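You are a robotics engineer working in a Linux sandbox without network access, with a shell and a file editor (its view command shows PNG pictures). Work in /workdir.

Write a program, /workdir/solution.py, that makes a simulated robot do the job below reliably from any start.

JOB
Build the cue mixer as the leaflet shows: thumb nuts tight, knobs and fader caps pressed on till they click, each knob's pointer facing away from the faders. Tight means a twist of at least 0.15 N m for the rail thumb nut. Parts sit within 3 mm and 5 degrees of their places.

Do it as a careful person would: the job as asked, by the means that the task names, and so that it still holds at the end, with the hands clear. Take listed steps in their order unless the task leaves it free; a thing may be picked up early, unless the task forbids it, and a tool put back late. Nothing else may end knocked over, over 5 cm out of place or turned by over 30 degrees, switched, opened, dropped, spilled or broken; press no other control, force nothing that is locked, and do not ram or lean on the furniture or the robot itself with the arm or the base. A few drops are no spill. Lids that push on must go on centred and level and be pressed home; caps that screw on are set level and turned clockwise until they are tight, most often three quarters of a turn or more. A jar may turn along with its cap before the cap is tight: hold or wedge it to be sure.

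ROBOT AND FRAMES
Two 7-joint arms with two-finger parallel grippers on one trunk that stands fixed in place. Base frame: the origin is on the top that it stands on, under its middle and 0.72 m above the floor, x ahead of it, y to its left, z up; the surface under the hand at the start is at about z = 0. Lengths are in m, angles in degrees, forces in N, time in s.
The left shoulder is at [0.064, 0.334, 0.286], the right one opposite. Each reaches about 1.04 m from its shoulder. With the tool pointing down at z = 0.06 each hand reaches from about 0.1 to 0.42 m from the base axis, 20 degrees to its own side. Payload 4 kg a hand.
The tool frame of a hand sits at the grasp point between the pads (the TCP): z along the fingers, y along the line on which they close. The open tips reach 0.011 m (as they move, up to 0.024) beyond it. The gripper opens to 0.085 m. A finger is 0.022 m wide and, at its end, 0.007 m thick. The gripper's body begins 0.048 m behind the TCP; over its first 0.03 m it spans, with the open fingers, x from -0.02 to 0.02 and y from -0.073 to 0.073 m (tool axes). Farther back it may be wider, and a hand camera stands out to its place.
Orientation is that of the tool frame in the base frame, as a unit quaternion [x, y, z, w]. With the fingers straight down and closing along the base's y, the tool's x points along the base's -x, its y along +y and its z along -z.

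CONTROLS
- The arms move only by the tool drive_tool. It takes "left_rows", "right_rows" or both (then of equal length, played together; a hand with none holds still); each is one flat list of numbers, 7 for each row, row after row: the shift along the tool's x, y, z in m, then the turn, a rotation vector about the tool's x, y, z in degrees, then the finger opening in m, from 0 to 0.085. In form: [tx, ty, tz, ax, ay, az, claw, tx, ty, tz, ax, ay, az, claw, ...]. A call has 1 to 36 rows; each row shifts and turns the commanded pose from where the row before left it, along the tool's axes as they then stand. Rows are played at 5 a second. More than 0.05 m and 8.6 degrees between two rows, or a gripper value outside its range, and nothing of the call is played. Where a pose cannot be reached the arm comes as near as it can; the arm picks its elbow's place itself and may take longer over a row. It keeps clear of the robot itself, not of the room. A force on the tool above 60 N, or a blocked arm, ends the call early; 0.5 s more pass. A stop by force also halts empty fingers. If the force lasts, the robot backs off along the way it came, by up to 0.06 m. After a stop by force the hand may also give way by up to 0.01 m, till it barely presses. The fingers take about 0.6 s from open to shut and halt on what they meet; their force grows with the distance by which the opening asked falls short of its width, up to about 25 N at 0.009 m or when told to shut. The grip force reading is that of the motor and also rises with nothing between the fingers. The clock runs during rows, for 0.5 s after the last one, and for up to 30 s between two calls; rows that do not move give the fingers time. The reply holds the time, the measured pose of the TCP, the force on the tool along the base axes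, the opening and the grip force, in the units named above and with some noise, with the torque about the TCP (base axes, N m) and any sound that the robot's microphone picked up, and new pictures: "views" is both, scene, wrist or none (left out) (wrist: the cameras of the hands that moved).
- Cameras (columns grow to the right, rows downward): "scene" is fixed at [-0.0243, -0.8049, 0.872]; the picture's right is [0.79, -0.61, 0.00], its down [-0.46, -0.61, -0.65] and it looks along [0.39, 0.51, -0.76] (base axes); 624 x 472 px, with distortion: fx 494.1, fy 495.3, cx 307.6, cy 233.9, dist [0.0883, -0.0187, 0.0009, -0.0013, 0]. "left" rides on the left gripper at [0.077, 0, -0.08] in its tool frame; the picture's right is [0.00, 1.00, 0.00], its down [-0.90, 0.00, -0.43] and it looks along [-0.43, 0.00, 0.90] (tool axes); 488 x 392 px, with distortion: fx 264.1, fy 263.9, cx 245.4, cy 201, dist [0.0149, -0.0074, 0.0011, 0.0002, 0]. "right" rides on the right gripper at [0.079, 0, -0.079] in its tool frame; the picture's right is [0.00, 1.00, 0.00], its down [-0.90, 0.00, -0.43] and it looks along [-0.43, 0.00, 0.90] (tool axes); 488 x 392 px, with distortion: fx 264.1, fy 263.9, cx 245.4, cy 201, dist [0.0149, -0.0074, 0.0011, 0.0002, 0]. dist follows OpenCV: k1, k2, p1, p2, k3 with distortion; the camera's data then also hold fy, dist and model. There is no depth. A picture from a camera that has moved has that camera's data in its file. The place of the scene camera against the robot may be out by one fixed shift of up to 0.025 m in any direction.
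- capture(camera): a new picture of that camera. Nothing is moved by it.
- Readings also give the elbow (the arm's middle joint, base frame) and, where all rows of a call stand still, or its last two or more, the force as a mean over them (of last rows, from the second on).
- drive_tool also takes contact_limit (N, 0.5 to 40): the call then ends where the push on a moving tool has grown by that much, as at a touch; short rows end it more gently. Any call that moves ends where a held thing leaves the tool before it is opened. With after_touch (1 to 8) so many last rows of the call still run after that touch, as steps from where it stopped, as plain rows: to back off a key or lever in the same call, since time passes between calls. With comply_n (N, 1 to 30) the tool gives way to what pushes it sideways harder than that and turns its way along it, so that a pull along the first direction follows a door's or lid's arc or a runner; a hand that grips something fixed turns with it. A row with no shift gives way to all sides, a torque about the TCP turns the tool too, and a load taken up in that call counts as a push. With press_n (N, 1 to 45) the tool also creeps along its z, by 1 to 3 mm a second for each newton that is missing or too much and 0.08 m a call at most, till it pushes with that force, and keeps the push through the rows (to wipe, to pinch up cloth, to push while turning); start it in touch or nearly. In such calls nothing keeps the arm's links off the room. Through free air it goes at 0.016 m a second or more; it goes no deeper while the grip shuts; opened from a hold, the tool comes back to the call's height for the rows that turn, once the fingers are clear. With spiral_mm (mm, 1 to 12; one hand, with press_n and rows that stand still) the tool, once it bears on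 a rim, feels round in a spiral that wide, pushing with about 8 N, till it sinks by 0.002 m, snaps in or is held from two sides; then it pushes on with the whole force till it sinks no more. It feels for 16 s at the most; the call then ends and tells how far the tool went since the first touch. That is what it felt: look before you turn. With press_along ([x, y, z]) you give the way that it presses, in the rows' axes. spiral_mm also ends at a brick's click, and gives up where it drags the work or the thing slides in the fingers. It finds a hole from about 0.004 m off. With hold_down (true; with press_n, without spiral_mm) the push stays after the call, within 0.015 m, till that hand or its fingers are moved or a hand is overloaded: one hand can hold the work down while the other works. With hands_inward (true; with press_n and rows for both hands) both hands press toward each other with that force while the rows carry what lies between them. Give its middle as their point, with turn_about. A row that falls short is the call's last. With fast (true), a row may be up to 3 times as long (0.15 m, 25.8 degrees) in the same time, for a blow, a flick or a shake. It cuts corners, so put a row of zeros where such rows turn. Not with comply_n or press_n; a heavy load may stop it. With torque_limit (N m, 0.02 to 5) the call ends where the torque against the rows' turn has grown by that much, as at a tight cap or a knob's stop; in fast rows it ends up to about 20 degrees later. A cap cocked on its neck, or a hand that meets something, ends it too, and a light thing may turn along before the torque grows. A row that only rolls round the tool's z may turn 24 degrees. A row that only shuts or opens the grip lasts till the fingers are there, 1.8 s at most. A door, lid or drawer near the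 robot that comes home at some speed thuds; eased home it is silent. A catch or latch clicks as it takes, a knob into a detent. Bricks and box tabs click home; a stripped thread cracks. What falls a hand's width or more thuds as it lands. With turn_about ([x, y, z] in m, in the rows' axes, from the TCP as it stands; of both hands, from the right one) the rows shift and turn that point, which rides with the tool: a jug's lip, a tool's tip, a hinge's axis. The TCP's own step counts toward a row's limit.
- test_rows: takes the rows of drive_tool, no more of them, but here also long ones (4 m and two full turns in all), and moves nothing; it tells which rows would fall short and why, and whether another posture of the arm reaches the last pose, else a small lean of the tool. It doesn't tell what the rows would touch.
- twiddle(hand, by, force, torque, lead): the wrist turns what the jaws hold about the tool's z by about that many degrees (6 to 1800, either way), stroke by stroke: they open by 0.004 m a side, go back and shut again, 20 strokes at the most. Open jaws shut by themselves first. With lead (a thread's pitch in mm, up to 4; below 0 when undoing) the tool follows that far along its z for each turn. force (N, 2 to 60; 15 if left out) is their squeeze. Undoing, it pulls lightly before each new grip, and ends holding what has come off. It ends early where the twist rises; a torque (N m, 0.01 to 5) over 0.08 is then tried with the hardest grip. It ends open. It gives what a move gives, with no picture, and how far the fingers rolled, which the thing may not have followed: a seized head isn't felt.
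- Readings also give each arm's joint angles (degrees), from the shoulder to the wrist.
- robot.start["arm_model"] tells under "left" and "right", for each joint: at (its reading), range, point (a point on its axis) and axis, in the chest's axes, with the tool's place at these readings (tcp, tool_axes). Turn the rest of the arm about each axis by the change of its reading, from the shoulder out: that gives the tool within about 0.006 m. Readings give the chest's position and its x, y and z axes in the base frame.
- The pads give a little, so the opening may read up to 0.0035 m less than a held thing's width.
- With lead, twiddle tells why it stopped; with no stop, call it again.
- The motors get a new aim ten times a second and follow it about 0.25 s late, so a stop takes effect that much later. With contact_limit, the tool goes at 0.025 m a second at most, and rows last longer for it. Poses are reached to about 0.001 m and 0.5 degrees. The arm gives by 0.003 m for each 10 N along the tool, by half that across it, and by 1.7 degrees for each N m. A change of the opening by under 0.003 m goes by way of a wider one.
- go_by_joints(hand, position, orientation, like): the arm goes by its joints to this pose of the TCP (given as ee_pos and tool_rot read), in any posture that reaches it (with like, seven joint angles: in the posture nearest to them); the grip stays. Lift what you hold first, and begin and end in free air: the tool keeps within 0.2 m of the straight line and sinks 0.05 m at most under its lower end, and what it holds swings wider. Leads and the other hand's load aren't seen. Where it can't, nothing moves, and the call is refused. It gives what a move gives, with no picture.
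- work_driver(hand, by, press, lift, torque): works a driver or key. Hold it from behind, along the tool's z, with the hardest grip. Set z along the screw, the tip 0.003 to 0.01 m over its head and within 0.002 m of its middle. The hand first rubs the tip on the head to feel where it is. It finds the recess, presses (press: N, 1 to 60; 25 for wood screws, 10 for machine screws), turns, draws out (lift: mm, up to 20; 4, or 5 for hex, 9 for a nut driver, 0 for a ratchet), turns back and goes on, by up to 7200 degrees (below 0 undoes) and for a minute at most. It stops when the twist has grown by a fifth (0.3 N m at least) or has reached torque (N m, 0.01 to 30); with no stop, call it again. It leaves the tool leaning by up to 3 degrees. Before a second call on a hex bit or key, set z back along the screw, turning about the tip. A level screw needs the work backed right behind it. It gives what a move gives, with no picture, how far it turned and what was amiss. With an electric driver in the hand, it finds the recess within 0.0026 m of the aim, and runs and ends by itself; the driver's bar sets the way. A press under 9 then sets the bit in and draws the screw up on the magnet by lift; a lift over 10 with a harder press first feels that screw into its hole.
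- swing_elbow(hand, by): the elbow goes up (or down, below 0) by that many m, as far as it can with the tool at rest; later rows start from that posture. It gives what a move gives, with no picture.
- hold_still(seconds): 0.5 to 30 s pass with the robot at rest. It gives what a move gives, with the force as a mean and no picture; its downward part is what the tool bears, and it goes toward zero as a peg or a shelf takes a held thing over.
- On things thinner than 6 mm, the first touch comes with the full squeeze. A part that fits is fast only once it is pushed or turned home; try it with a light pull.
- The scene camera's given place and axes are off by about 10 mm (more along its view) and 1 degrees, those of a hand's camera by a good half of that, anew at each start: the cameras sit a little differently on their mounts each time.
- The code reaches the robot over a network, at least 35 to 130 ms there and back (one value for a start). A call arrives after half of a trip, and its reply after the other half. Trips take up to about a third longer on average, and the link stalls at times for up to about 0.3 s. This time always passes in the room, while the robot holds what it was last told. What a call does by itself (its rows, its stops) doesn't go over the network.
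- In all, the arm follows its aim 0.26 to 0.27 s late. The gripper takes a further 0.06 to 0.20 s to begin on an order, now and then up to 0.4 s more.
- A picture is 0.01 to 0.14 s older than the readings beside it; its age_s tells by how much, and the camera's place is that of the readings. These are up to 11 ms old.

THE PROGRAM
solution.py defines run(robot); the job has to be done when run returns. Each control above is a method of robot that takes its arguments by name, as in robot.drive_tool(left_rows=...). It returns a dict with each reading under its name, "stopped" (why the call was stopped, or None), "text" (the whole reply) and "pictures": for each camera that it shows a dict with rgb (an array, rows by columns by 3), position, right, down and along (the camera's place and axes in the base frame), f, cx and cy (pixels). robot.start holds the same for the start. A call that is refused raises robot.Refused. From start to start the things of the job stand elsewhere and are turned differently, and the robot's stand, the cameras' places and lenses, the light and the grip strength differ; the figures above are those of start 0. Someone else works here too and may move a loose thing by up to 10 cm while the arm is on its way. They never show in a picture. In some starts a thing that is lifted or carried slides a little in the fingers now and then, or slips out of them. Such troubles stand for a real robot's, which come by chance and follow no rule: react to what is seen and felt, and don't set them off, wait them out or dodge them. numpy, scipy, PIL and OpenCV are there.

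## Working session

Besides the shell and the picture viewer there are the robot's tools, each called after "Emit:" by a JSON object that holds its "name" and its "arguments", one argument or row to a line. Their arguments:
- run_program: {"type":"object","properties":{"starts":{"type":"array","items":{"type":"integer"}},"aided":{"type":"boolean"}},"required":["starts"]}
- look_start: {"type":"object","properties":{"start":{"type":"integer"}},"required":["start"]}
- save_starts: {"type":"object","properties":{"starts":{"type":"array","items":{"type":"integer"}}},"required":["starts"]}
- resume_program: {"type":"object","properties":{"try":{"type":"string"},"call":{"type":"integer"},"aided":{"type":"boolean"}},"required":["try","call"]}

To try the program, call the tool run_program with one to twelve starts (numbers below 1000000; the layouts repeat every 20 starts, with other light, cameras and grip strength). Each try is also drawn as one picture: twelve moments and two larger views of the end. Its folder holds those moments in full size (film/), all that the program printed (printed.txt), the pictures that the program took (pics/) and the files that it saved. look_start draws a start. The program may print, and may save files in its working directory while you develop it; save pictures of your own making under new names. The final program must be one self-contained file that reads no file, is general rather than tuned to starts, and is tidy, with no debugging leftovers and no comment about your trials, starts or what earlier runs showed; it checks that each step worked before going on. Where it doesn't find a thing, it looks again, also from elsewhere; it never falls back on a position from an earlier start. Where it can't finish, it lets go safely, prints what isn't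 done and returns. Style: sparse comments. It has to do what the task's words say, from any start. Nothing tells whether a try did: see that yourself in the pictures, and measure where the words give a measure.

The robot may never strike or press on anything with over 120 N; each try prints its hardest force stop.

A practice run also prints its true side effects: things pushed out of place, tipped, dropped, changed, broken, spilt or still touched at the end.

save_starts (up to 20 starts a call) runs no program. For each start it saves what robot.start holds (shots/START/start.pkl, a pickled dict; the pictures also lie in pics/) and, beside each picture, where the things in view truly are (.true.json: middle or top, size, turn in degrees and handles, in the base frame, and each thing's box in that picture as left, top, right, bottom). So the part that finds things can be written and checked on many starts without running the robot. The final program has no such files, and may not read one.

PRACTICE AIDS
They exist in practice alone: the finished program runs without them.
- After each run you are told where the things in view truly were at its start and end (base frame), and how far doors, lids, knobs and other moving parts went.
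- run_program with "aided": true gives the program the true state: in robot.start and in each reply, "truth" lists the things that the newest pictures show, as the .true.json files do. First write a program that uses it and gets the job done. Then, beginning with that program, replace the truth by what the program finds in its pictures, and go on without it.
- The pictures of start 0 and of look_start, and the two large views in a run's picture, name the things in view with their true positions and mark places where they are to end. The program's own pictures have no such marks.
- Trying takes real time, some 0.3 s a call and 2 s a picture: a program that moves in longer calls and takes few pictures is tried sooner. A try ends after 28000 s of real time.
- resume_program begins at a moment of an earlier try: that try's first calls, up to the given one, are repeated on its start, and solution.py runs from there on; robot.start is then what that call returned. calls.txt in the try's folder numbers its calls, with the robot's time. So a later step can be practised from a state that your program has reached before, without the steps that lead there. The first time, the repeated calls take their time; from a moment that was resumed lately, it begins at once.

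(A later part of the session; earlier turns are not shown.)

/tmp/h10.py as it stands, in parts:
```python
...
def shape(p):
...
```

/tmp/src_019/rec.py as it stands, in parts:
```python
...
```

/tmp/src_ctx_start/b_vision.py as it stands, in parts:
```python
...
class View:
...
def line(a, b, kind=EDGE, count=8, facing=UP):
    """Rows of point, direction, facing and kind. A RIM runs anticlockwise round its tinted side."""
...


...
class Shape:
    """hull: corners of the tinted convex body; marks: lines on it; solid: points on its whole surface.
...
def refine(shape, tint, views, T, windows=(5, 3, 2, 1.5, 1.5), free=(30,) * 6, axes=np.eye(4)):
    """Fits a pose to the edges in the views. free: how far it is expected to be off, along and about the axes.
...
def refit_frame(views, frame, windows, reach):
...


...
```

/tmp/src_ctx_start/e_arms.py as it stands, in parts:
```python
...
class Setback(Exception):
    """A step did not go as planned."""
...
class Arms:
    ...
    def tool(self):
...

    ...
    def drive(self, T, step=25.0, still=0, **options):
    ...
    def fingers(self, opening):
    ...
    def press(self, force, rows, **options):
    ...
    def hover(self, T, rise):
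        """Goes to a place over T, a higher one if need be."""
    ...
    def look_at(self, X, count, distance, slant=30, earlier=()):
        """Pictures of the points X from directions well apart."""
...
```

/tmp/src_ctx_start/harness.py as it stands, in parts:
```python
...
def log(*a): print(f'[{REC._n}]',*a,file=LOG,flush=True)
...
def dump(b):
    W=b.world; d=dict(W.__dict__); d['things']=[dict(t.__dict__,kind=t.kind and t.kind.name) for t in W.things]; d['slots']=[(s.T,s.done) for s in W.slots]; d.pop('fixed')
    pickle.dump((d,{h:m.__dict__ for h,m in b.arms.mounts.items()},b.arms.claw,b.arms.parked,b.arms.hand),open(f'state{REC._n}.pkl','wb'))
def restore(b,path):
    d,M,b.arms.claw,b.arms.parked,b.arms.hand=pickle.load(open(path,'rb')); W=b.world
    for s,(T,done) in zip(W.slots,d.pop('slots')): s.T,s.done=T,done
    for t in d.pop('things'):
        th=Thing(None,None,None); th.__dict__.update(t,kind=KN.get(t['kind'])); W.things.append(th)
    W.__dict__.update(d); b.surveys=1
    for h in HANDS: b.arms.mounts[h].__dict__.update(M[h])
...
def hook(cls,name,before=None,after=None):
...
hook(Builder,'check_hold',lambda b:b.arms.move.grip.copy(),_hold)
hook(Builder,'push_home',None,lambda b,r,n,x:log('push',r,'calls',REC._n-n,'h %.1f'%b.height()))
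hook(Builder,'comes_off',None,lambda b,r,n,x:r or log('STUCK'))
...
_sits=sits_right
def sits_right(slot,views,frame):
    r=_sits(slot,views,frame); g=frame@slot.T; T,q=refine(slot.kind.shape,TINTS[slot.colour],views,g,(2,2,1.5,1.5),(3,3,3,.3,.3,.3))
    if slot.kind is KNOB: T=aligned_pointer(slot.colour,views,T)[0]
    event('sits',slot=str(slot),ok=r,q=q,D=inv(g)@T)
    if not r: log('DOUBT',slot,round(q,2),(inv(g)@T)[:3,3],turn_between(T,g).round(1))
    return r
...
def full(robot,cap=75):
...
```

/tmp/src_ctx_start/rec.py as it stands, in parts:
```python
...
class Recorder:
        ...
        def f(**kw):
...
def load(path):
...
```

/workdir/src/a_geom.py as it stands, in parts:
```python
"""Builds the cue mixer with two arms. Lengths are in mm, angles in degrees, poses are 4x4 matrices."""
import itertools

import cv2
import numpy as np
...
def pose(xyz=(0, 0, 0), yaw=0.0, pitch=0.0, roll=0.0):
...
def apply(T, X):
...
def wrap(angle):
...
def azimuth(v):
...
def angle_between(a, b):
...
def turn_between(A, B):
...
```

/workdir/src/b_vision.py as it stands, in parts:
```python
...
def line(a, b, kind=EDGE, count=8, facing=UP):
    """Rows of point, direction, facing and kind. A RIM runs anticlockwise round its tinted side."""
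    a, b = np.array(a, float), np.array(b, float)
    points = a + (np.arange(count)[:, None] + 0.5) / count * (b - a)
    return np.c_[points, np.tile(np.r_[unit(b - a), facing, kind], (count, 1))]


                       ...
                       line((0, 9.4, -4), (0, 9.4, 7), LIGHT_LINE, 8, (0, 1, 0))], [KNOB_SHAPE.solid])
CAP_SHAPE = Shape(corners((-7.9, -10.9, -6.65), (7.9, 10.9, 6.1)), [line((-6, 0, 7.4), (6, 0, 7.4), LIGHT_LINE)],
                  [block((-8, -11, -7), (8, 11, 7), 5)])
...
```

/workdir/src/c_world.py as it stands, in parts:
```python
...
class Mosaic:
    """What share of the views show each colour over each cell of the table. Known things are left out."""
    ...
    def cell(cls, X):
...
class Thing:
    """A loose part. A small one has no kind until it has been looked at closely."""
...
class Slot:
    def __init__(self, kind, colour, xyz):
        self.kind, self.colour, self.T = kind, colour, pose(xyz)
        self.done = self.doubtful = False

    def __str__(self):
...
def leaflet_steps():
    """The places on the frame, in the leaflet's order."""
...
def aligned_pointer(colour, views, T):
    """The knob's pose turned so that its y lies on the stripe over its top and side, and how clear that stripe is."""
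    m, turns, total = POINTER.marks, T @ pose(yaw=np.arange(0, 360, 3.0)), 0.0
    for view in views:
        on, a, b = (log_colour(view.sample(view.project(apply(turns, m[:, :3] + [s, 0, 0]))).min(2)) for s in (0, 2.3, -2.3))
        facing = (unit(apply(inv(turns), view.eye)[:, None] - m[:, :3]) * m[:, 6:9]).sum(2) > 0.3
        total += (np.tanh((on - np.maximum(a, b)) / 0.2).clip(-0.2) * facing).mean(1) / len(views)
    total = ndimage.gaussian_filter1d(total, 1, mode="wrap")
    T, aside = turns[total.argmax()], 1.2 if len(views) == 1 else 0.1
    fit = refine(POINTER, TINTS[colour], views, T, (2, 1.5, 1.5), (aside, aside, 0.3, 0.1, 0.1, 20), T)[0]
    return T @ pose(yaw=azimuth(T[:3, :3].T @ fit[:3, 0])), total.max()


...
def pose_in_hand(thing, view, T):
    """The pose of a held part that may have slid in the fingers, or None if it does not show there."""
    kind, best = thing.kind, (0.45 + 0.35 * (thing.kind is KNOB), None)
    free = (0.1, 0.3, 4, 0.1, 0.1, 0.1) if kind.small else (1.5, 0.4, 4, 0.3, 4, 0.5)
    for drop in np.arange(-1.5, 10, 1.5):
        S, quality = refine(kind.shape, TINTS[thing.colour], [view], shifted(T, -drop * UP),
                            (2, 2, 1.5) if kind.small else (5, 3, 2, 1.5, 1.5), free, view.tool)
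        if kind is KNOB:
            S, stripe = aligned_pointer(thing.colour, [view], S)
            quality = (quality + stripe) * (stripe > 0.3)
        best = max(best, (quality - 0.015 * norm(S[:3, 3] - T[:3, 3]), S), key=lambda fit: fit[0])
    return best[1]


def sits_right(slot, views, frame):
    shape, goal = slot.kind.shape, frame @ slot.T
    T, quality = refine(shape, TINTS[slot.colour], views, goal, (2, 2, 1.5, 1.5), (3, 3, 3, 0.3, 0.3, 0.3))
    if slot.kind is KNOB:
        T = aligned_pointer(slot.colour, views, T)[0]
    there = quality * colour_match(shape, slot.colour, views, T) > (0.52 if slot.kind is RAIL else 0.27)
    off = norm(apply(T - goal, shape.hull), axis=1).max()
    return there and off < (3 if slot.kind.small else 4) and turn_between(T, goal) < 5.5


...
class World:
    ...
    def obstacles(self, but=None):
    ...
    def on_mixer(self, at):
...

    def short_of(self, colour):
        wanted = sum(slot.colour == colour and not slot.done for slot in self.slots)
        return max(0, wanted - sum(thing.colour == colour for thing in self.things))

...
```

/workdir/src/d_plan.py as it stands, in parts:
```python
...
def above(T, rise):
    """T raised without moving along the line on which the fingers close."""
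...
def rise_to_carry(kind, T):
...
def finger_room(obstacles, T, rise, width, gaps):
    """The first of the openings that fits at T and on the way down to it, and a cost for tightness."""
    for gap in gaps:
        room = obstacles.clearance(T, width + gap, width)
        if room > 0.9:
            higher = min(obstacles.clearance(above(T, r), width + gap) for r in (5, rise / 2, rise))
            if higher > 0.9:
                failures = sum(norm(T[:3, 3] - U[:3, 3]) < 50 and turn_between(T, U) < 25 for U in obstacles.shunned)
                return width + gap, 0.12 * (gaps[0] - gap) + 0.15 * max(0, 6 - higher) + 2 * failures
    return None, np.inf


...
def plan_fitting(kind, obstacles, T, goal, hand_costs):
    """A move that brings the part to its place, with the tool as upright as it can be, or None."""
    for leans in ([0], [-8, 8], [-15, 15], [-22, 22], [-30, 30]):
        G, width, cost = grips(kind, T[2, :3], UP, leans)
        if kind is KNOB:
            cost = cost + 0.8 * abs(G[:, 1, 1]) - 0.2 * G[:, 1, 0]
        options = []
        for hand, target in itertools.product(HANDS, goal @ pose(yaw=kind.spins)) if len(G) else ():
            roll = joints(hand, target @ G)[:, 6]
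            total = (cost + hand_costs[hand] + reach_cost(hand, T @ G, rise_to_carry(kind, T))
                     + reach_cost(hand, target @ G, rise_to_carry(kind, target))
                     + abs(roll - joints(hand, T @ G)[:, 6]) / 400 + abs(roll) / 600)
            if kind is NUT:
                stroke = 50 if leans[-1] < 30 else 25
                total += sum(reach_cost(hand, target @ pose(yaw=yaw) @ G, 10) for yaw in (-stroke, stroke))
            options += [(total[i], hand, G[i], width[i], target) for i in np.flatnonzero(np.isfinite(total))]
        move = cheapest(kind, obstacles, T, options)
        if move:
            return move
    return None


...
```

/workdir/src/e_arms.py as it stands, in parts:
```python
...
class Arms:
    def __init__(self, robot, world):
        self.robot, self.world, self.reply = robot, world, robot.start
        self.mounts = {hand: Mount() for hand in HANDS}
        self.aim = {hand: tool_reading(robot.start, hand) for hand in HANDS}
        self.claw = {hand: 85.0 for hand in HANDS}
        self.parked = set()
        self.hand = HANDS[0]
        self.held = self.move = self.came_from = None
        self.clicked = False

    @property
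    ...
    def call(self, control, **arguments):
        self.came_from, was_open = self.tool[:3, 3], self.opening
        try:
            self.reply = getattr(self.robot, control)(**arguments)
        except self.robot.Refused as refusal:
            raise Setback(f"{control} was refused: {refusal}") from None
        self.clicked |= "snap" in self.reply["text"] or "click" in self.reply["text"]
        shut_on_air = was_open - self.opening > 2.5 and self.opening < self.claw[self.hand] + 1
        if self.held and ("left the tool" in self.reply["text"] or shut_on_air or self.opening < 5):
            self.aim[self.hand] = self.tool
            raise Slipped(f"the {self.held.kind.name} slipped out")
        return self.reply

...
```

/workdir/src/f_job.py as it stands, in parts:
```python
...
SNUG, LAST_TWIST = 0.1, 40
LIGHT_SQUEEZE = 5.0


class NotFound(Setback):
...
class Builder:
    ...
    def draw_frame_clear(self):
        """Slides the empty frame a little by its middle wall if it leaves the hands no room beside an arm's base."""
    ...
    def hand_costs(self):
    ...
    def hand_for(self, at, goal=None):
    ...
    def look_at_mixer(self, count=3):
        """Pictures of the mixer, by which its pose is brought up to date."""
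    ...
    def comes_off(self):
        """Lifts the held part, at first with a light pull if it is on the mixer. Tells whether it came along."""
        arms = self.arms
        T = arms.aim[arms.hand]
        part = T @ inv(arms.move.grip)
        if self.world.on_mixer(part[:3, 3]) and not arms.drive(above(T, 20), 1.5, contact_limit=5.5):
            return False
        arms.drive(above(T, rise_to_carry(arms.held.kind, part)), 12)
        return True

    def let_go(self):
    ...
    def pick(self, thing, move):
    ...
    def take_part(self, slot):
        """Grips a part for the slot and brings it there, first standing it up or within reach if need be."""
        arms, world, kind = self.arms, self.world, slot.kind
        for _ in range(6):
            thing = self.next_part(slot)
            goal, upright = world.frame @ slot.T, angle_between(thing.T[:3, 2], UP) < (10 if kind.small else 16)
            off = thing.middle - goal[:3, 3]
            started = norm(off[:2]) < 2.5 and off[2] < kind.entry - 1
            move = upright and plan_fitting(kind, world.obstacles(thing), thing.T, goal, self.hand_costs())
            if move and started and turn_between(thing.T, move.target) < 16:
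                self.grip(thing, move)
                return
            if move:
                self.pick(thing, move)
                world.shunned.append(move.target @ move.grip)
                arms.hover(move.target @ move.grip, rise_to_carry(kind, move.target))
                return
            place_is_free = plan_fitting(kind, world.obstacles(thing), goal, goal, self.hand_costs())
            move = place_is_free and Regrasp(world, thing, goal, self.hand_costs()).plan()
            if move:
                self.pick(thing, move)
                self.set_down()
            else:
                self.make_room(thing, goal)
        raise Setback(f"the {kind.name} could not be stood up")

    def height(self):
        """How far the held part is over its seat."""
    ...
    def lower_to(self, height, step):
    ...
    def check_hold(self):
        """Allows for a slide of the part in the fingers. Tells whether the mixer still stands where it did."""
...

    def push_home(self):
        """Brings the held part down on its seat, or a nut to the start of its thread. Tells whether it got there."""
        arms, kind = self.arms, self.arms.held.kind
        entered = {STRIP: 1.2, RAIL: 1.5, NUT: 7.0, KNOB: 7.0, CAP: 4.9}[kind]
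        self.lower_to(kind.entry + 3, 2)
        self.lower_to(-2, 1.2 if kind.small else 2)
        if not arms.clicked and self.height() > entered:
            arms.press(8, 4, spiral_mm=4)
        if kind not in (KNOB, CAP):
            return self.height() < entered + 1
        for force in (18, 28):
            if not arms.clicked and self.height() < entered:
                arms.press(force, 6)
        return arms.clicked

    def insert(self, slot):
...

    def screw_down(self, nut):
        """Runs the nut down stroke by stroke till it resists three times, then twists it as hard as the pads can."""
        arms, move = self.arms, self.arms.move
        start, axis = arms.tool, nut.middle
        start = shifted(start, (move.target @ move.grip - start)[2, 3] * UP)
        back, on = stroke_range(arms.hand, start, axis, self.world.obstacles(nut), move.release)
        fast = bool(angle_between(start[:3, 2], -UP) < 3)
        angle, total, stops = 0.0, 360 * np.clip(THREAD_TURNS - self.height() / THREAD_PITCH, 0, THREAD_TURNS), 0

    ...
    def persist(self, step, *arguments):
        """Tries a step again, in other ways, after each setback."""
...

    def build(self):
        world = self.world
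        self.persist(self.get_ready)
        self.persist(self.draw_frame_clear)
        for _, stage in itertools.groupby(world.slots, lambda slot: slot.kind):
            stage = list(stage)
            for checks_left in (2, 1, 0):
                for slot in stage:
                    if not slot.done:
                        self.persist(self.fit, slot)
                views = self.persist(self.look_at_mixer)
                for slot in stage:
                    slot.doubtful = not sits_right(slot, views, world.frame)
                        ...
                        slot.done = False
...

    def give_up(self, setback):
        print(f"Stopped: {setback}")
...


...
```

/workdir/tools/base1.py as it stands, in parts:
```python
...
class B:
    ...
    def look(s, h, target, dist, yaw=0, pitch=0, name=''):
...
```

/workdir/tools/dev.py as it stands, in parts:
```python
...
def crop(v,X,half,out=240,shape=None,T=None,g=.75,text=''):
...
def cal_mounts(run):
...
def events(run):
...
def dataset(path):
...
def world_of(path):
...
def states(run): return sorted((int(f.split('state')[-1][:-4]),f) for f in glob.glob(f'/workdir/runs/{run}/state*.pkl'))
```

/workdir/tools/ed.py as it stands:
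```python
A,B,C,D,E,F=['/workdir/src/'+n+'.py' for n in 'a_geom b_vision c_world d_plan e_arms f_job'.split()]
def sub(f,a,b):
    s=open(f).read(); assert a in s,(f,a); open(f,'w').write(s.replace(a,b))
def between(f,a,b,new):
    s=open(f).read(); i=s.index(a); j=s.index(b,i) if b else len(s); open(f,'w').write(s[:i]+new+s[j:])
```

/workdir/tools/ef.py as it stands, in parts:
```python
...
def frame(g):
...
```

Emit:
{"name": "resume_program", "arguments": {
  "try": "020_start46",
  "call": 552,
  "aided": true
}}

```text
start 46: the program ran to its end; ended at 1665 s after 34 calls; force stops 0; side effects: cm pan2 is still touched; picture: runs/024_start46/film.png
truly, at the start (base frame, m): mixer frame middle [0.43, 0.33, 0.03], turned 178.0 degrees; vocal strip middle [0.37, 0.576, 0.031], turned -90.0 degrees; guitar strip middle [0.257, 0.785, 0.022], turned 164.0 degrees; drum strip middle [0.37, 0.508, 0.031], turned -90.0 degrees; master strip middle [0.37, 0.644, 0.031], turned -90.0 degrees; clamp rail middle [0.434, -0.005, 0.021], turned -90.0 degrees; clamp rail middle [0.474, -0.005, 0.021], turned -90.0 degrees; rail thumb nut middle [0.557, 0.174, 0.008], turned -6.0 degrees; rail thumb nut middle [0.595, 0.27, 0.008], turned -170.0 degrees; rail thumb nut middle [0.312, 0.195, 0.008], turned -177.0 degrees; rail thumb nut middle [0.41, -0.196, 0.008], turned -9.0 degrees; vocal knob middle [0.158, 0.061, 0.009], turned 57.0 degrees; guitar knob middle [0.147, 0.228, 0.009], turned 63.0 degrees; drum knob middle [0.427, 0.175, 0.009], turned 10.0 degrees; vocal knob middle [0.276, -0.041, 0.018], turned 142.0 degrees; guitar knob middle [0.237, 0.134, 0.009], turned 146.0 degrees
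truly, at the end (base frame, m): mixer frame middle [0.43, 0.33, 0.03], turned 178.0 degrees; vocal strip middle [0.496, 0.327, 0.034], turned 178.0 degrees; guitar strip middle [0.453, 0.329, 0.034], turned 178.0 degrees; drum strip middle [0.408, 0.33, 0.034], turned 178.0 degrees; master strip middle [0.364, 0.333, 0.034], turned 178.0 degrees; clamp rail middle [0.427, 0.248, 0.045], turned -2.0 degrees; clamp rail middle [0.434, 0.411, 0.045], turned -2.0 degrees; rail thumb nut middle [0.531, 0.244, 0.057], turned -34.0 degrees; rail thumb nut middle [0.323, 0.252, 0.057], turned 100.0 degrees; rail thumb nut middle [0.537, 0.408, 0.057], turned -141.0 degrees; rail thumb nut middle [0.329, 0.415, 0.057], turned 39.0 degrees; vocal knob middle [0.494, 0.27, 0.052], turned 176.0 degrees; guitar knob middle [0.45, 0.272, 0.052], turned 178.0 degrees; drum knob middle [0.406, 0.273, 0.052], turned 177.0 degrees; vocal knob middle [0.495, 0.305, 0.052], turned 179.0 degrees; guitar knob middle [0.452, 0.307, 0.052], turned 168.0 degrees
[1] start [0. 0. 0.] [ 0.9 -0.3 -3.1]  
[2] pull [0. 0. 0.] [ 2.3 -1.  -3.8]  
[3] pull [0. 0. 0.] [ 1.1 -0.2 -3.2]  
[4] pull [0.  0.2 2.9] [ 0.1  0.  -0.6] pop 
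[5] up [-0.3 -0.3  2.8] [0.9 1.6 0.2]  
[6] push [ 0.3 -0.3  2.7] [-0.8  2.4  0.3]  
[7] push [ 0.5 -0.4  1.8] [-0.7  1.   0.7]  
[8] push [ 0.8 -0.4  1.6] [-2.   1.4  0.3]  
[9] push [ 0.8 -0.4  1.6] [-2.   1.6 -0.1]  
[10] push [ 0.7 -0.4  0.9] [-2.9  1.6  1.8]  
[11] push [ 0.6 -0.3  0.8] [-1.7  1.1  2.2]  
[12] push [0.1 0.  0. ] [-2.5  0.8  3.7] snap 
[13] side [0.3 0.  0. ] [-4.8  0.5  4.3]  
[14] side [0. 0. 0.] [3.  1.1 1.5]  
[15] side [0.2 0.1 0. ] [-1.8 -3.5  3. ]  
[16] side [ 0.1 -0.1  0. ] [-0.6  4.3  3.1]  
[17] side [0.1 0.  0. ] [-0.6 -0.1  2.8]  
[18] press18 [ 0.2  0.  -0.2] [-3.3  0.  16.1]  
[19] pulltest [ 0.2  0.  -0.2] [ 0.1 -0.1  0.4]  
[20] press18 [ 0.2  0.  -0.4] [-3.4  0.2 16.4]  
[21] still [ 0.2  0.  -0.4] [-3.4 -0.  17.4]  
[22] still [ 0.2  0.  -0.4] [-3.6  0.1 17.2]  
[23] open [ 0.2  0.  -0.4] [0.  0.1 0.4]  
[25] shut [ 0.1  0.1 -5.8] [ 0.  -0.4  2.4]  
[26] twist [ 0.1 -0.1 -5.9] [-0.6 -0.7  5.4]  
[27] twist [ 0.   0.  -5.9] [0.2 0.  2.9]  
[28] twist [ 0.   0.1 -5.9] [ 1.  -0.1  4.8]  
[29] pull [ 0.1  0.  -5.9] [ 0.2 -0.3  3. ]  
[30] pull [ 0.1  0.  -5.9] [ 0.6 -0.1  3.1]  
[31] pull [ 0.   0.  -5.9] [0.4 0.1 0.3]  
[32] pull [ 0.   0.  -5.9] [ 0.6  0.1 -2.8]  
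[33] pull [ 0.   0.  -5.9] [ 0.4 -0.1 -3.5]  
[34] pull [ 0.3  0.2 -4.2] [ 0.1 -0.  -0.4] pop
```

```bash
cd /workdir; cat > tools/mkknobs.py <<'E'
import sys; sys.path.insert(0,'/workdir/tools')
from dev import *
import os
def pack(v): return dict(v.__dict__,mount=v.mount.__dict__,clear=np.packbits(v.clear))
H,S=[],[]
for run in sys.argv[2:]:
    run=run.split('/')[-1]
    if not os.path.exists(f'/workdir/runs/{run}/events.pkl'): continue
    R=rec.load('/workdir/runs/'+run); m,F=cal_mounts(run); E=events(run)
    def truth(n,at,name,d=8):
        L=[x for x in R[n][2].get('truth',[]) if name in x['name'] and norm(np.array(x['centre'])[:2]*1000-at[:2])<d] if not isinstance(R[n][2],str) else []
        return L[0] if L else None
    def views(a,b): return [(n,View(h,R[n][2],m[h])) for n in range(a,b+1) if not isinstance(R[n][2],str) for h in R[n][2]['pictures']]
    last=None
    for e in E:
        if e['tag']=='hold' and e['kind']=='knob':
            v=views(e['n'],e['n'])[0][1]; T=v.tool@inv(e['grip']); t=truth(e['n'],T[:3,3],'knob')
            if t: H.append(dict(views=[pack(v)],T=T,colour=e['colour'],truth=t,run=run,n=e['n']))
        if e['tag']=='mixer': mx=e
        if e['tag']=='sits' and ('knob' in e['slot'] or 'cap' in e['slot'] or 'nut' in e['slot']) and last!=e['n']:
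            last=e['n']; V=views(mx['n']+1,e['n']); tr={(x['name'],tuple(x['centre'])):x for n,v in V for x in R[n][2].get('truth',[])}
            S.append(dict(views=[pack(v) for n,v in V],frame=mx['frame'],truth=list(tr.values()),stage=e['slot'],run=run,n=e['n']))
pickle.dump(H,open(f'/workdir/data/kh{sys.argv[1]}.pkl','wb')); pickle.dump(S,open(f'/workdir/data/ks{sys.argv[1]}.pkl','wb')); print(len(H),len(S))
E
python3 tools/mkknobs.py 20 runs/019* runs/020*
cat > /tmp/k2.py <<'E'
import sys; sys.path.insert(0,'/workdir/tools')
from dev import *
out=[]; ims=[]
for d in [x for f in glob.glob('/workdir/data/kh*.pkl') for x in dataset(f)]:
    v=d['views'][0]; T=d['T']; S=pose_in_hand(Thing(KNOB,d['colour'],T),v,T); rel=wrap(d['truth']['yaw']+90-azimuth(v.tool[:3,0]))
    e=wrap(azimuth(S[:3,0])-d['truth']['yaw']) if S is not None else np.nan
    out.append(f"{d['run'][-2:]}{d['colour'][:3]} rel{rel:.0f} t{wrap(d['truth']['yaw']-azimuth(T[:3,0])):.0f} e{e:.1f}")
    if not abs(e)<2.5: X=pose(np.array(d['truth']['centre'])*1000,d['truth']['yaw']); ims.append(crop(v,T[:3,3],16,200,POINTER,S,g=.55,text=out[-1]+f" tl{d['truth']['tilt']}"))
print(' | '.join(out)); mont(ims,6,'my/z.png')
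for d in [x for f in glob.glob('/workdir/data/ks*.pkl') for x in dataset(f)]:
    if 'nut' in d['stage']: continue
    V=d['views']; F=refit_frame(V,d['frame'],(2,2,1.5),20)[1]; row=[]
    for slot in leaflet_steps():
        if slot.kind is KNOB:
            g=F@slot.T; t=[x for x in d['truth'] if 'knob' in x['name'] and norm(np.array(x['centre'])*1000-g[:3,3])<6]
            T,q=refine(slot.kind.shape,TINTS[slot.colour],V,g,(2,2,1.5,1.5),(3,3,3,.3,.3,.3)); T=aligned_pointer(slot.colour,V,T)[0]
            if t: row.append(round(float(wrap(azimuth(T[:3,0])-t[0]['yaw'])),1))
    print(d['run'][-2:],row,end=' ')
E
python3 /tmp/k2.py
```

```text
28 18
46red rel-2 t0 e1.8 | 46blu rel-168 t1 e0.9 | 46bla rel-179 t-1 e1.3 | 46red rel8 t8 e-1.3 | 46blu rel-83 t3 e10.5 | 46blu rel-12 t-5 e-1.9 | 46blu rel-14 t-7 e1.9 | 47red rel-4 t-1 e-0.2 | 47blu rel-32 t0 e-0.4 | 47bla rel9 t2 e0.3 | 47red rel3 t1 e-0.4 | 47blu rel-27 t-1 e0.7 | 47bla rel-11 t0 e1.8 | 49red rel1 t-0 e2.1 | 49blu rel6 t2 e0.4 | 49red rel-7 t-0 e-5.9 | 49blu rel-178 t-1 e0.0 | 49bla rel-8 t0 e-1.0 | 50red rel-1 t1 e-0.5 | 50blu rel-4 t-0 e1.5 | 50red rel0 t-0 e0.4 | 50blu rel19 t1 e2.1 | 50bla rel-3 t-1 e-0.2 | 52red rel-3 t0 e0.1 | 52blu rel-6 t-3 e2.2 | 52bla rel3 t-1 e-0.3 | 52red rel-2 t0 e-0.1 | 52blu rel-18 t0 e-0.9
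46 [-0.5, -0.0, 0.1, -0.6, -0.1] 46 [0.4, -0.8, 0.3, 0.3, -0.0] 46 [0.3, -1.1, 0.2, -0.8, -0.3] 46 [1.1, -1.2, -0.3, -0.3, -0.8] 47 [0.1, -0.6, -0.5, -1.5, -1.4] 47 [-1.9, -0.6, -0.8, -2.6, -0.3] 49 [-0.7, -0.6, -0.2, 0.3, 0.4] 49 [-3.0, -1.9, -2.1, -1.3, -0.0] 50 [-0.2, -1.4, 0.7, -0.4, -0.5] 50 [0.0, -1.2, 0.9, 0.1, 0.3] 52 [0.4, 1.1, 0.3, -0.0, 1.1] 52 [-0.2, 0.1, -1.0, -0.0, 0.5] 
```

View /workdir/my/z.png

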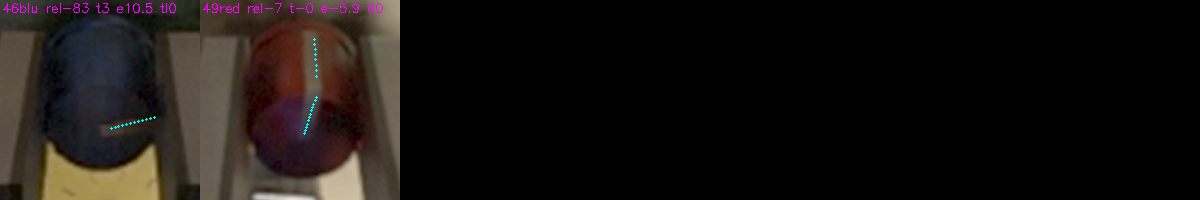

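```bash
cd /workdir; cat > /tmp/k3.py <<'E'
import sys; sys.path.insert(0,'/workdir/tools')
import dev
from dev import *
H=[x for f in glob.glob('/workdir/data/kh*.pkl') for x in dataset(f)]; SS=[x for f in glob.glob('/workdir/data/ks*.pkl') for x in dataset(f) if 'nut' not in x['stage']]
def pair(w):
    return [line((s*w,5-s*3.6,9.7),(s*w,5+s*3.6,9.7),HOLE,8) for s in (-1,1)]+[line((s*w,9.4,1.5+s*5.5),(s*w,9.4,1.5-s*5.5),HOLE,6,(0,1,0)) for s in (-1,1)]
def flip(L): return [m*[1,1,1,-1,-1,-1,1,1,1,1] for m in L]
P0=POINTER; _refine=dev.refine
def test(tag,P):
    dev.refine=lambda shape,*a,**k:_refine(P if shape is P0 else shape,*a,**k)
    e=[]; f=[]
    for d in H:
        v=d['views'][0]; T=d['T']; S=pose_in_hand(Thing(KNOB,d['colour'],T),v,T); e.append(wrap(azimuth(S[:3,0])-d['truth']['yaw']) if S is not None else 99)
    for d in SS:
        V=d['views']; F=refit_frame(V,d['frame'],(2,2,1.5),20)[1]
        for slot in leaflet_steps()[10:16]:
            g=F@slot.T; t=[x for x in d['truth'] if 'knob' in x['name'] and norm(np.array(x['centre'])*1000-g[:3,3])<6]
            T,q=refine(slot.kind.shape,TINTS[slot.colour],V,g,(2,2,1.5,1.5),(3,3,3,.3,.3,.3)); T=aligned_pointer(slot.colour,V,T)[0]
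            if t: f.append(wrap(azimuth(T[:3,0])-t[0]['yaw']))
    s=lambda e:f"mean {np.mean(e):.2f} mad {np.median(np.abs(e)):.2f} worst {np.sort(np.abs(e))[-5:].round(1)}"
    print(tag,'hand',s(e),'| sits',s(f))
if __name__=='__main__':
    test('ridge',P0)
    for w in (.8,1.0,1.2): test(f'pair{w}',Shape(None,pair(w),[KNOB_SHAPE.solid]))
    test('flip',Shape(None,flip(pair(1.)),[KNOB_SHAPE.solid]))
    test('both',Shape(None,pair(1.)+[P0.marks],[KNOB_SHAPE.solid]))
E
python3 /tmp/k3.py
```

```text
ridge hand mean 0.53 mad 0.94 worst [ 2.1  2.1  2.2  5.9 10.5] | sits mean -0.38 mad 0.48 worst [1.9 1.9 2.1 2.6 3. ]
pair0.8 hand mean 0.22 mad 3.91 worst [ 8.9  9.2 11.6 11.9 12.8] | sits mean 1.66 mad 18.29 worst [21.8 22.2 22.3 23.1 23.1]
pair1.0 hand mean 0.69 mad 3.21 worst [12.1 12.2 12.6 16.7 17.8] | sits mean 1.37 mad 17.91 worst [22.4 22.7 23.6 23.7 24.4]
pair1.2 hand mean 1.02 mad 3.13 worst [10.6 11.6 11.6 15.8 19.2] | sits mean 1.63 mad 18.69 worst [22.3 23.7 23.9 25.5 25.6]
flip hand mean 0.54 mad 0.73 worst [1.7 1.8 1.9 2.4 4.8] | sits mean -0.57 mad 0.69 worst [3.4 3.4 3.5 3.5 6.9]
both hand mean 0.47 mad 2.00 worst [ 4.5  4.8  5.8  6.8 16.8] | sits mean -0.29 mad 0.51 worst [1.5 1.5 1.6 1.9 2.2]
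```

```bash
cd /workdir; cat > /tmp/k4.py <<'E'
exec(open('/tmp/k3.py').read().split("if __name__")[0])
for w in (.8,1.0,1.2):
    test(f'flip{w}',Shape(None,flip(pair(w)),[KNOB_SHAPE.solid]))
    test(f'both{w}',Shape(None,flip(pair(w))+[P0.marks],[KNOB_SHAPE.solid]))
E
python3 /tmp/k4.py
```

```text
flip0.8 hand mean 0.89 mad 1.45 worst [3.9 4.1 4.3 5.1 5.6] | sits mean -0.64 mad 0.68 worst [2.7 4.2 4.5 6.4 7.7]
both0.8 hand mean 0.76 mad 0.84 worst [ 2.3  2.9  2.9  4.  10.1] | sits mean -0.47 mad 0.46 worst [1.9 2.8 3.  3.2 6.2]
flip1.0 hand mean 0.54 mad 0.73 worst [1.7 1.8 1.9 2.4 4.8] | sits mean -0.57 mad 0.69 worst [3.4 3.4 3.5 3.5 6.9]
both1.0 hand mean 0.53 mad 0.57 worst [1.7 1.7 2.1 2.6 7.7] | sits mean -0.49 mad 0.49 worst [1.9 2.8 3.1 3.2 6.4]
flip1.2 hand mean 0.45 mad 0.67 worst [1.2 1.3 1.5 3.6 8.1] | sits mean -0.48 mad 0.61 worst [1.8 2.4 2.7 2.8 6.1]
both1.2 hand mean 0.31 mad 0.75 worst [1.6 2.1 2.9 4.9 6.1] | sits mean -0.45 mad 0.50 worst [1.7 2.5 2.8 2.8 5.8]
```

```bash
cd /workdir; sed -n '/DONE grey strip/,/DONE steel rail at (0, -82)/p' runs/020_start51/log.txt | cut -c1-120; grep -h DOUBT runs/020*/log.txt
```

```text
[131] DONE grey strip at (66, 0) 354.9 real 282
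[137] mixer [304.29 295.73] -111.71
[143] inspect steel True rail [434.  -5.  20.] 0
[143] pick left lean 0 open 12 to [380. 265.  45.]
[150] hold True [ 0.  -0.5  5.1] 0.1 3
[153] push False calls 3 h 3.9
[161] mixer [304.1  295.62] -111.7
[167] push False calls 3 h 3.8
[168] STUCK
[170] DONE steel rail at (0, 82) 452.3 real 382
[177] inspect steel True rail [474.  -5.  21.] 0
[177] pick right lean 0 open 12 to [228. 326.  45.]
[186] push True calls 2 h 0.2
[188] DONE steel rail at (0, -82) 501.1 real 416
[560] DOUBT blue knob at (-22, 22) 0.81 [-0.38  0.18  0.12] 10.0
[585] DOUBT blue knob at (-22, 22) 0.87 [-0.12  0.46 -0.51] 5.9
[611] DOUBT blue knob at (-22, 22) 0.85 [-0.12  0.27  0.01] 7.1
[513] DOUBT brass thumb nut at (104, -82) 0.0 [0. 0. 0.] 0.0
```

```bash
cd /workdir; python3 tools/trace.py 020_start51:145-146,149-154; cat > /tmp/k1.py <<'E'
import sys; sys.path.insert(0,'/workdir/tools')
from dev import *
run='020_start51'; m,F=cal_mounts(run); R=rec.load('/workdir/runs/'+run); ims=[]
for e in events(run):
    if e['tag']=='hold' and e['kind']=='rail' and e['n']<170:
        r=R[e['n']][2]; h=list(r['pictures'])[0]; v=View(h,r,m[h]); T=v.tool@inv(e['grip']); S=v.tool@inv(e['after'])
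        print(T[:3,3],S[:3,3],S[2,:3],[(x['centre'],x['tilt']) for x in r['truth'] if 'clamp' in x['name']])
        if not ims: ims+=[crop(v,apply(v.tool,(45,0,22)),70,330,RAIL_SHAPE,X) for X in (T,S)]
run='020_start47'; m,F=cal_mounts(run); R=rec.load('/workdir/runs/'+run)
for n in range(505,514):
    for h in R[n][2]['pictures']: ims.append(crop(View(h,R[n][2],m[h]),apply(F,(104,-82,57)),100,330))
mont(ims,5,'my/z.png')
E
python3 /tmp/k1.py
```

```text
== 020_start51
145 dl 393.3 434.4,-4.7,40.7 yaw-0 o28.2 g0 F 0.2,-0.8,-0.2 Tz 0.01 q3=-1 cont=5  
146 dl 394.5 434.4,-4.6,40.9 yaw-0 o16.1 g26 F 0.2,0.0,0.0 Tz 0.0 q3=-1   
149 dl 401.2 379.7,266.1,89.4 yaw-22 o16.1 g26 F 0.9,-0.5,-1.0 Tz -0.03 q3=-2 cont=3.5  
150 dl 402.0 379.9,266.1,89.8 yaw-22 o16.1 g26 F 0.1,0.1,-1.0 Tz 0.01 q3=-2   PIC
151 dl 403.4 379.8,264.8,82.5 yaw-22 o16.1 g26 F 0.5,0.2,-1.2 Tz 0.0 q3=2 cont=3.5  
152 dl 406.3 379.5,264.7,66.0 yaw-22 o16.1 g26 F 0.6,-1.0,0.4 Tz 0.07 q3=3 cont=3.5 row 11: the force on the tool changed by as much as was asked 
153 dl 412.8 379.5,265.8,65.8 yaw-22 o16.1 g26 F 0.1,-0.1,6.9 Tz -0.05 q3=3 pres=8 spir=4 row 4: it sank and bears again, or is held from two sides 
154 dl 416.2 379.4,265.9,85.1 yaw-22 o16.1 g25 F 0.6,-0.4,-0.8 Tz 0.02 q3=3 cont=5.5  
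[379.92 266.06  68.2 ] [380.39 265.93  73.27] [-0.06 -0.    1.  ] [([0.38, 0.266, 0.069], 0), ([0.474, -0.005, 0.021], 0)]
[380.19 265.58  68.2 ] [380.19 265.58  68.2 ] [ 0. -0.  1.] [([0.38, 0.266, 0.064], 0), ([0.474, -0.005, 0.021], 0)]
```

View /workdir/my/z.png

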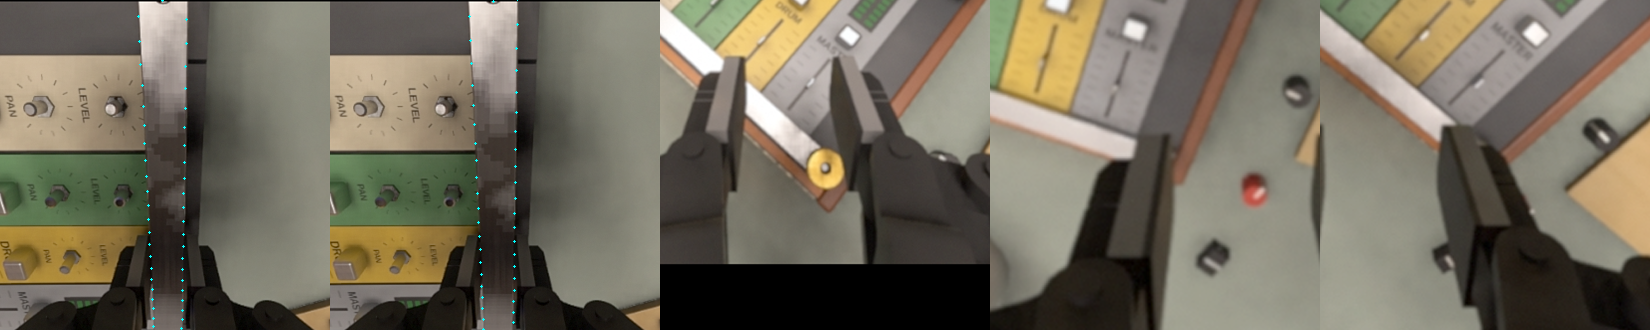

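```bash
cd /workdir; python3 - <<'E'
exec(open('tools/ed.py').read())
sub(A,"import itertools\n","import itertools\nimport re\n")
sub(B,"CAP_SHAPE = Shape(","""POINTER_EDGES = Shape(None, [line((s, 5 + 3.6 * s, 9.7), (s, 5 - 3.6 * s, 9.7), LIGHTER) for s in (-1.05, 1.05)]
                      + [line((s, 9.4, 1.5 - 5.3 * s), (s, 9.4, 1.5 + 5.3 * s), LIGHTER, 6, (0, 1, 0)) for s in (-1.05, 1.05)],
                      [KNOB_SHAPE.solid])
CAP_SHAPE = Shape(""")
sub(B,"HOLE","LIGHTER")
sub(B,'''A RIM runs anticlockwise round its tinted side."""''','''A RIM has the tint on its left, a LIGHTER edge the dark."""''')
sub(C,"""    T, aside = turns[total.argmax()], 1.2 if len(views) == 1 else 0.1
    fit = refine(POINTER, TINTS""","""    T = turns[total.argmax()]
    stripe, aside = (POINTER_EDGES, 1.2) if len(views) == 1 else (POINTER, 0.1)
    fit = refine(stripe, TINTS""")
sub(C,"""        best = max(best, (quality - 0.015 * norm(S[:3, 3] - T[:3, 3]), S), key=lambda fit: fit[0])
""","""        slide = S[:3, 3] - T[:3, 3]
        best = max(best, (quality - 0.015 * norm(slide), T if kind is RAIL and slide[2] > 2 else S), key=lambda fit: fit[0])
""")
sub(C,"def sits_right(slot, views, frame):","def sits_right(slot, views, frame, degrees):")
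sub(C,"turn_between(T, goal) < 5.5","turn_between(T, goal) < degrees")
sub(C,"        self.done = self.doubtful = False\n","""        self.done = self.doubtful = self.latched = False

    @property
    def loose(self):
        return self.kind in (KNOB, CAP) and not self.latched
""")
sub(C,"    def short_of(self, colour):",'''    def hear(self, sounds, at):
        """Keeps track, by the sounds made at a place, of which knobs and caps are latched."""
        def distance(slot):
            return norm(apply(self.frame, slot.T[:3, 3]) - at)

        for sound in re.findall("snap|click|pop", sounds) if self.frame is not None else ():
            slots = [slot for slot in self.slots if (slot.latched if sound == "pop" else slot.loose) and distance(slot) < 90]
            if slots:
                min(slots, key=distance).latched = sound != "pop"

    def short_of(self, colour):''')
sub(D,"0.15 * max(0, 6 - higher)","0.3 * max(0, 6.5 - higher)")
sub(D,"""                failures = sum(norm(T[:3, 3] - U[:3, 3]) < 50 and turn_between(T, U) < 25 for U in obstacles.shunned)
""","""                failures = sum((turn_between(T, U @ pose(yaw=[0, 180])) < 25) @ [1, 0.5]
                               for U in obstacles.shunned if norm(T[:3, 3] - U[:3, 3]) < 50)
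""")
sub(D,"cost + 0.8 * abs(G[:, 1, 1]) - 0.2","cost + 1.5 * G[:, 1, 1] ** 2 - 0.3")
sub(E,"        self.clicked = False\n","")
sub(E,"""        self.clicked |= "snap" in self.reply["text"] or "click" in self.reply["text"]
""","""        self.world.hear(str(self.reply.get("heard")), min(tips, apply(self.tool, 20 * UP), key=lambda at: at[2]))
""")
sub(E,"        self.came_from, was_open = self.tool[:3, 3], self.opening\n","        self.came_from, was_open = apply(self.tool, 20 * UP), self.opening\n")
sub(E,"min(tips, apply","min(self.came_from, apply")
sub(F,"""        if self.world.on_mixer(part[:3, 3]) and not arms.drive(above(T, 20), 1.5, contact_limit=5.5):""","""        if self.world.on_mixer(part[:3, 3]) and not arms.drive(above(T, 20), 1.5, contact_limit=8):""")
sub(F,"if move and started and turn_between","if move and started and kind is not KNOB and turn_between")
between(F,"    def push_home(self):","    def screw_down(",'''    def push_home(self, slot):
        """Brings the held part down on its seat, or a nut to the start of its thread. Tells whether it got there."""
        arms, kind = self.arms, slot.kind
        entered = {STRIP: 1.2, RAIL: 3.0, NUT: 7.0, KNOB: 7.0, CAP: 4.9}[kind]
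        self.lower_to(kind.entry + 3, 2)
        self.lower_to(-2 if kind.small else -5, 1.2 if kind.small else 2)
        if not slot.latched and self.height() > entered:
            arms.press(8, 4, spiral_mm=4)
            arms.press(RESTING_PUSH, 4)
        if kind not in (KNOB, CAP):
            return self.height() < entered + 1
        for force in (18, 28):
            if slot.loose and self.height() < entered:
                arms.press(force, 6)
        arms.press(RESTING_PUSH, 4)
        return slot.latched

    def insert(self, slot):
        arms, world, move, thing, kind = self.arms, self.world, self.arms.move, self.arms.held, slot.kind
        arms.fingers(0)
        for attempt in range(3):
            if self.lower_to(kind.entry + 4, 5) and kind is KNOB:
                self.lower_to(6, 1.5)
            if (slot.latched or self.check_hold() or attempt) and self.push_home(slot):
                break
            if not self.comes_off():
                slot.latched = kind in (KNOB, CAP)
                break
            before = world.frame
            self.look_at_mixer()
            move.target = world.frame @ inv(before) @ move.target
            arms.hover(move.target @ move.grip, rise_to_carry(kind, move.target))
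        else:
            raise Setback(f"the {kind.name} did not go on")
        if kind is NUT:
            arms.held, thing.T = None, arms.tool @ inv(move.grip)
            self.screw_down(thing)
            arms.held = thing
        self.let_go()
        if slot.loose:
            raise Setback(f"the {kind.name} came loose")
        world.things.remove(thing)

''')
sub(F,"LIGHT_SQUEEZE = 5.0\n","LIGHT_SQUEEZE = 5.0\nRESTING_PUSH = 1.5\n")
sub(F,"""                self.pick(thing, move)
                world.shunned.append""","""                self.pick(thing, move)
                slot.latched = False
                world.shunned.append""")
between(F,"    def build(self):","    def give_up(",'''    def check(self, slots):
        """Marks those of the fitted parts that do not sit right, even at a second, closer look."""
        world, views = self.world, self.look_at_mixer()
        for slot in slots:
            slot.doubtful = slot.loose
            if not sits_right(slot, views, world.frame, 3):
                outline = apply(world.frame @ slot.T, slot.kind.shape.hull)
                self.arms.use(self.hand_for(outline.mean(0)))
                closer = self.arms.look_at(outline, 3, 200 if slot.kind.small else 240, 26)
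                slot.doubtful |= not sits_right(slot, closer or views, world.frame, 4)

    def build(self):
        world = self.world
        self.persist(self.get_ready)
        self.persist(self.draw_frame_clear)
        for _, stage in itertools.groupby(world.slots, lambda slot: (slot.kind, slot.kind is KNOB and slot.T[1, 3])):
            stage = list(stage)
            for checks_left in (2, 1, 0):
                for slot in stage:
                    if not slot.done:
                        self.persist(self.fit, slot)
                stage = [slot for slot in world.slots if slot in stage or slot.done and slot.loose]
                self.persist(self.check, stage)
                for slot in stage:
                    if slot.doubtful and checks_left:
                        slot.done = False
                        world.things.append(Thing(slot.kind, slot.colour, world.frame @ slot.T))
                if all(slot.done for slot in stage):
                    break

''')
H='/workdir/src/harness.py'
sub(H,"def sits_right(slot,views,frame):\n    r=_sits(slot,views,frame)","def sits_right(slot,views,frame,deg):\n    r=_sits(slot,views,frame,deg)")
sub(H,"log('DOUBT',slot","log('DOUBT',deg,slot")
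sub(H,"hook(Builder,'push_home',None,lambda b,r,n,x:","hook(Builder,'push_home',None,lambda b,r,n,x,s:")
sub(H,"(s.T,s.done) for s in W.slots]","(s.T,s.done) for s in W.slots]")
sub(H,"s.T,s.done=T,done\n","s.T,s.done=T,done; s.latched=done and s.kind in (KNOB,CAP)\n")
E
python3 /tmp/k2.py | head -1 | tr '|' '\n' | awk '{print $4}' | tr '\n' ' '; cat > /tmp/f1.py <<'E'
import sys; sys.path.insert(0,'/workdir/tools')
from dev import *
for run in ('020_start45','020_start48'):
    W=world_of(states(run)[0][1]); b=Builder.__new__(Builder); b.world=W; b.arms=None; b.hand_costs=lambda:dict(left=0,right=0)
    def grip(t,m):
        print(run,m.hand,(m.target-t.T)[:3,3],180-angle_between(m.grip[:3,2],UP),m.opening,(t.T@m.grip)[:3,3],W.obstacles(t).distance(apply(m.target,BARE_FRAME.solid)),W.boards[Mosaic.cell(apply(m.target,BARE_FRAME.solid))].mean()); W.frame=m.target; raise Setback
    b.grip=grip
    try: b.draw_frame_clear()
    except Setback: pass
    for s in W.slots:
        g=W.frame@s.T; m=plan_fitting(s.kind,W.obstacles(),g,g,b.hand_costs()); s.done=True
        print(m and m.hand[0]+str(round(180-angle_between(m.grip[:3,2],UP))),end=' ')
    print()
E
python3 /tmp/f1.py
```

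```text
e1.2 e-0.7 e2.0 e-2.2 e4.6 e0.7 e1.8 e0.0 e1.3 e0.4 e-0.5 e2.0 e1.2 e-0.1 e-0.2 e-1.3 e-0.0 e0.2 e-0.4 e0.6 e0.5 e-0.9 e-0.1 e0.1 e0.9 e-0.1 e0.5 e1.2 020_start45 right [39.23 -7.8   0.  ] 0.0 15.5 [242.67 316.79  48.2 ] 28.99702036044206 0.0
r0 r0 r0 l0 r8 r0 r0 r0 r15 l0 r0 r0 r0 r0 r0 r0 r0 r0 r0 l0 
020_start48 right [40.  0.  0.] 0.0 15.5 [265.75 316.14  48.2 ] 20.495884489235593 0.0
r0 r0 r0 l0 l0 r0 r8 r0 l0 l0 r8 r8 l0 r0 r0 l0 r0 r0 r0 r0 
```

```bash
cd /workdir; cat > tools/stub.py <<'E'
import sys; sys.path.insert(0,'/workdir/src')
import harness
from harness import *
def run(robot): full(robot)
E
cp tools/stub.py solution.py; cat > tools/build.sh <<'E'
cd /workdir; cat src/[a-f]_*.py > solution.py; wc solution.py
E
free -m; cat /sys/fs/cgroup/memory.max; (for i in $(seq 1 120); do free -m | awk '/Mem/{print $3}'; sleep 30; done > /tmp/mem.txt 2>&1 &)
```

```text
               total        used        free      shared  buff/cache   available
Mem:            3984         356        3320          13         538        3628
Swap:              0           0           0
cat: /sys/fs/cgroup/memory.max: No such file or directory
```

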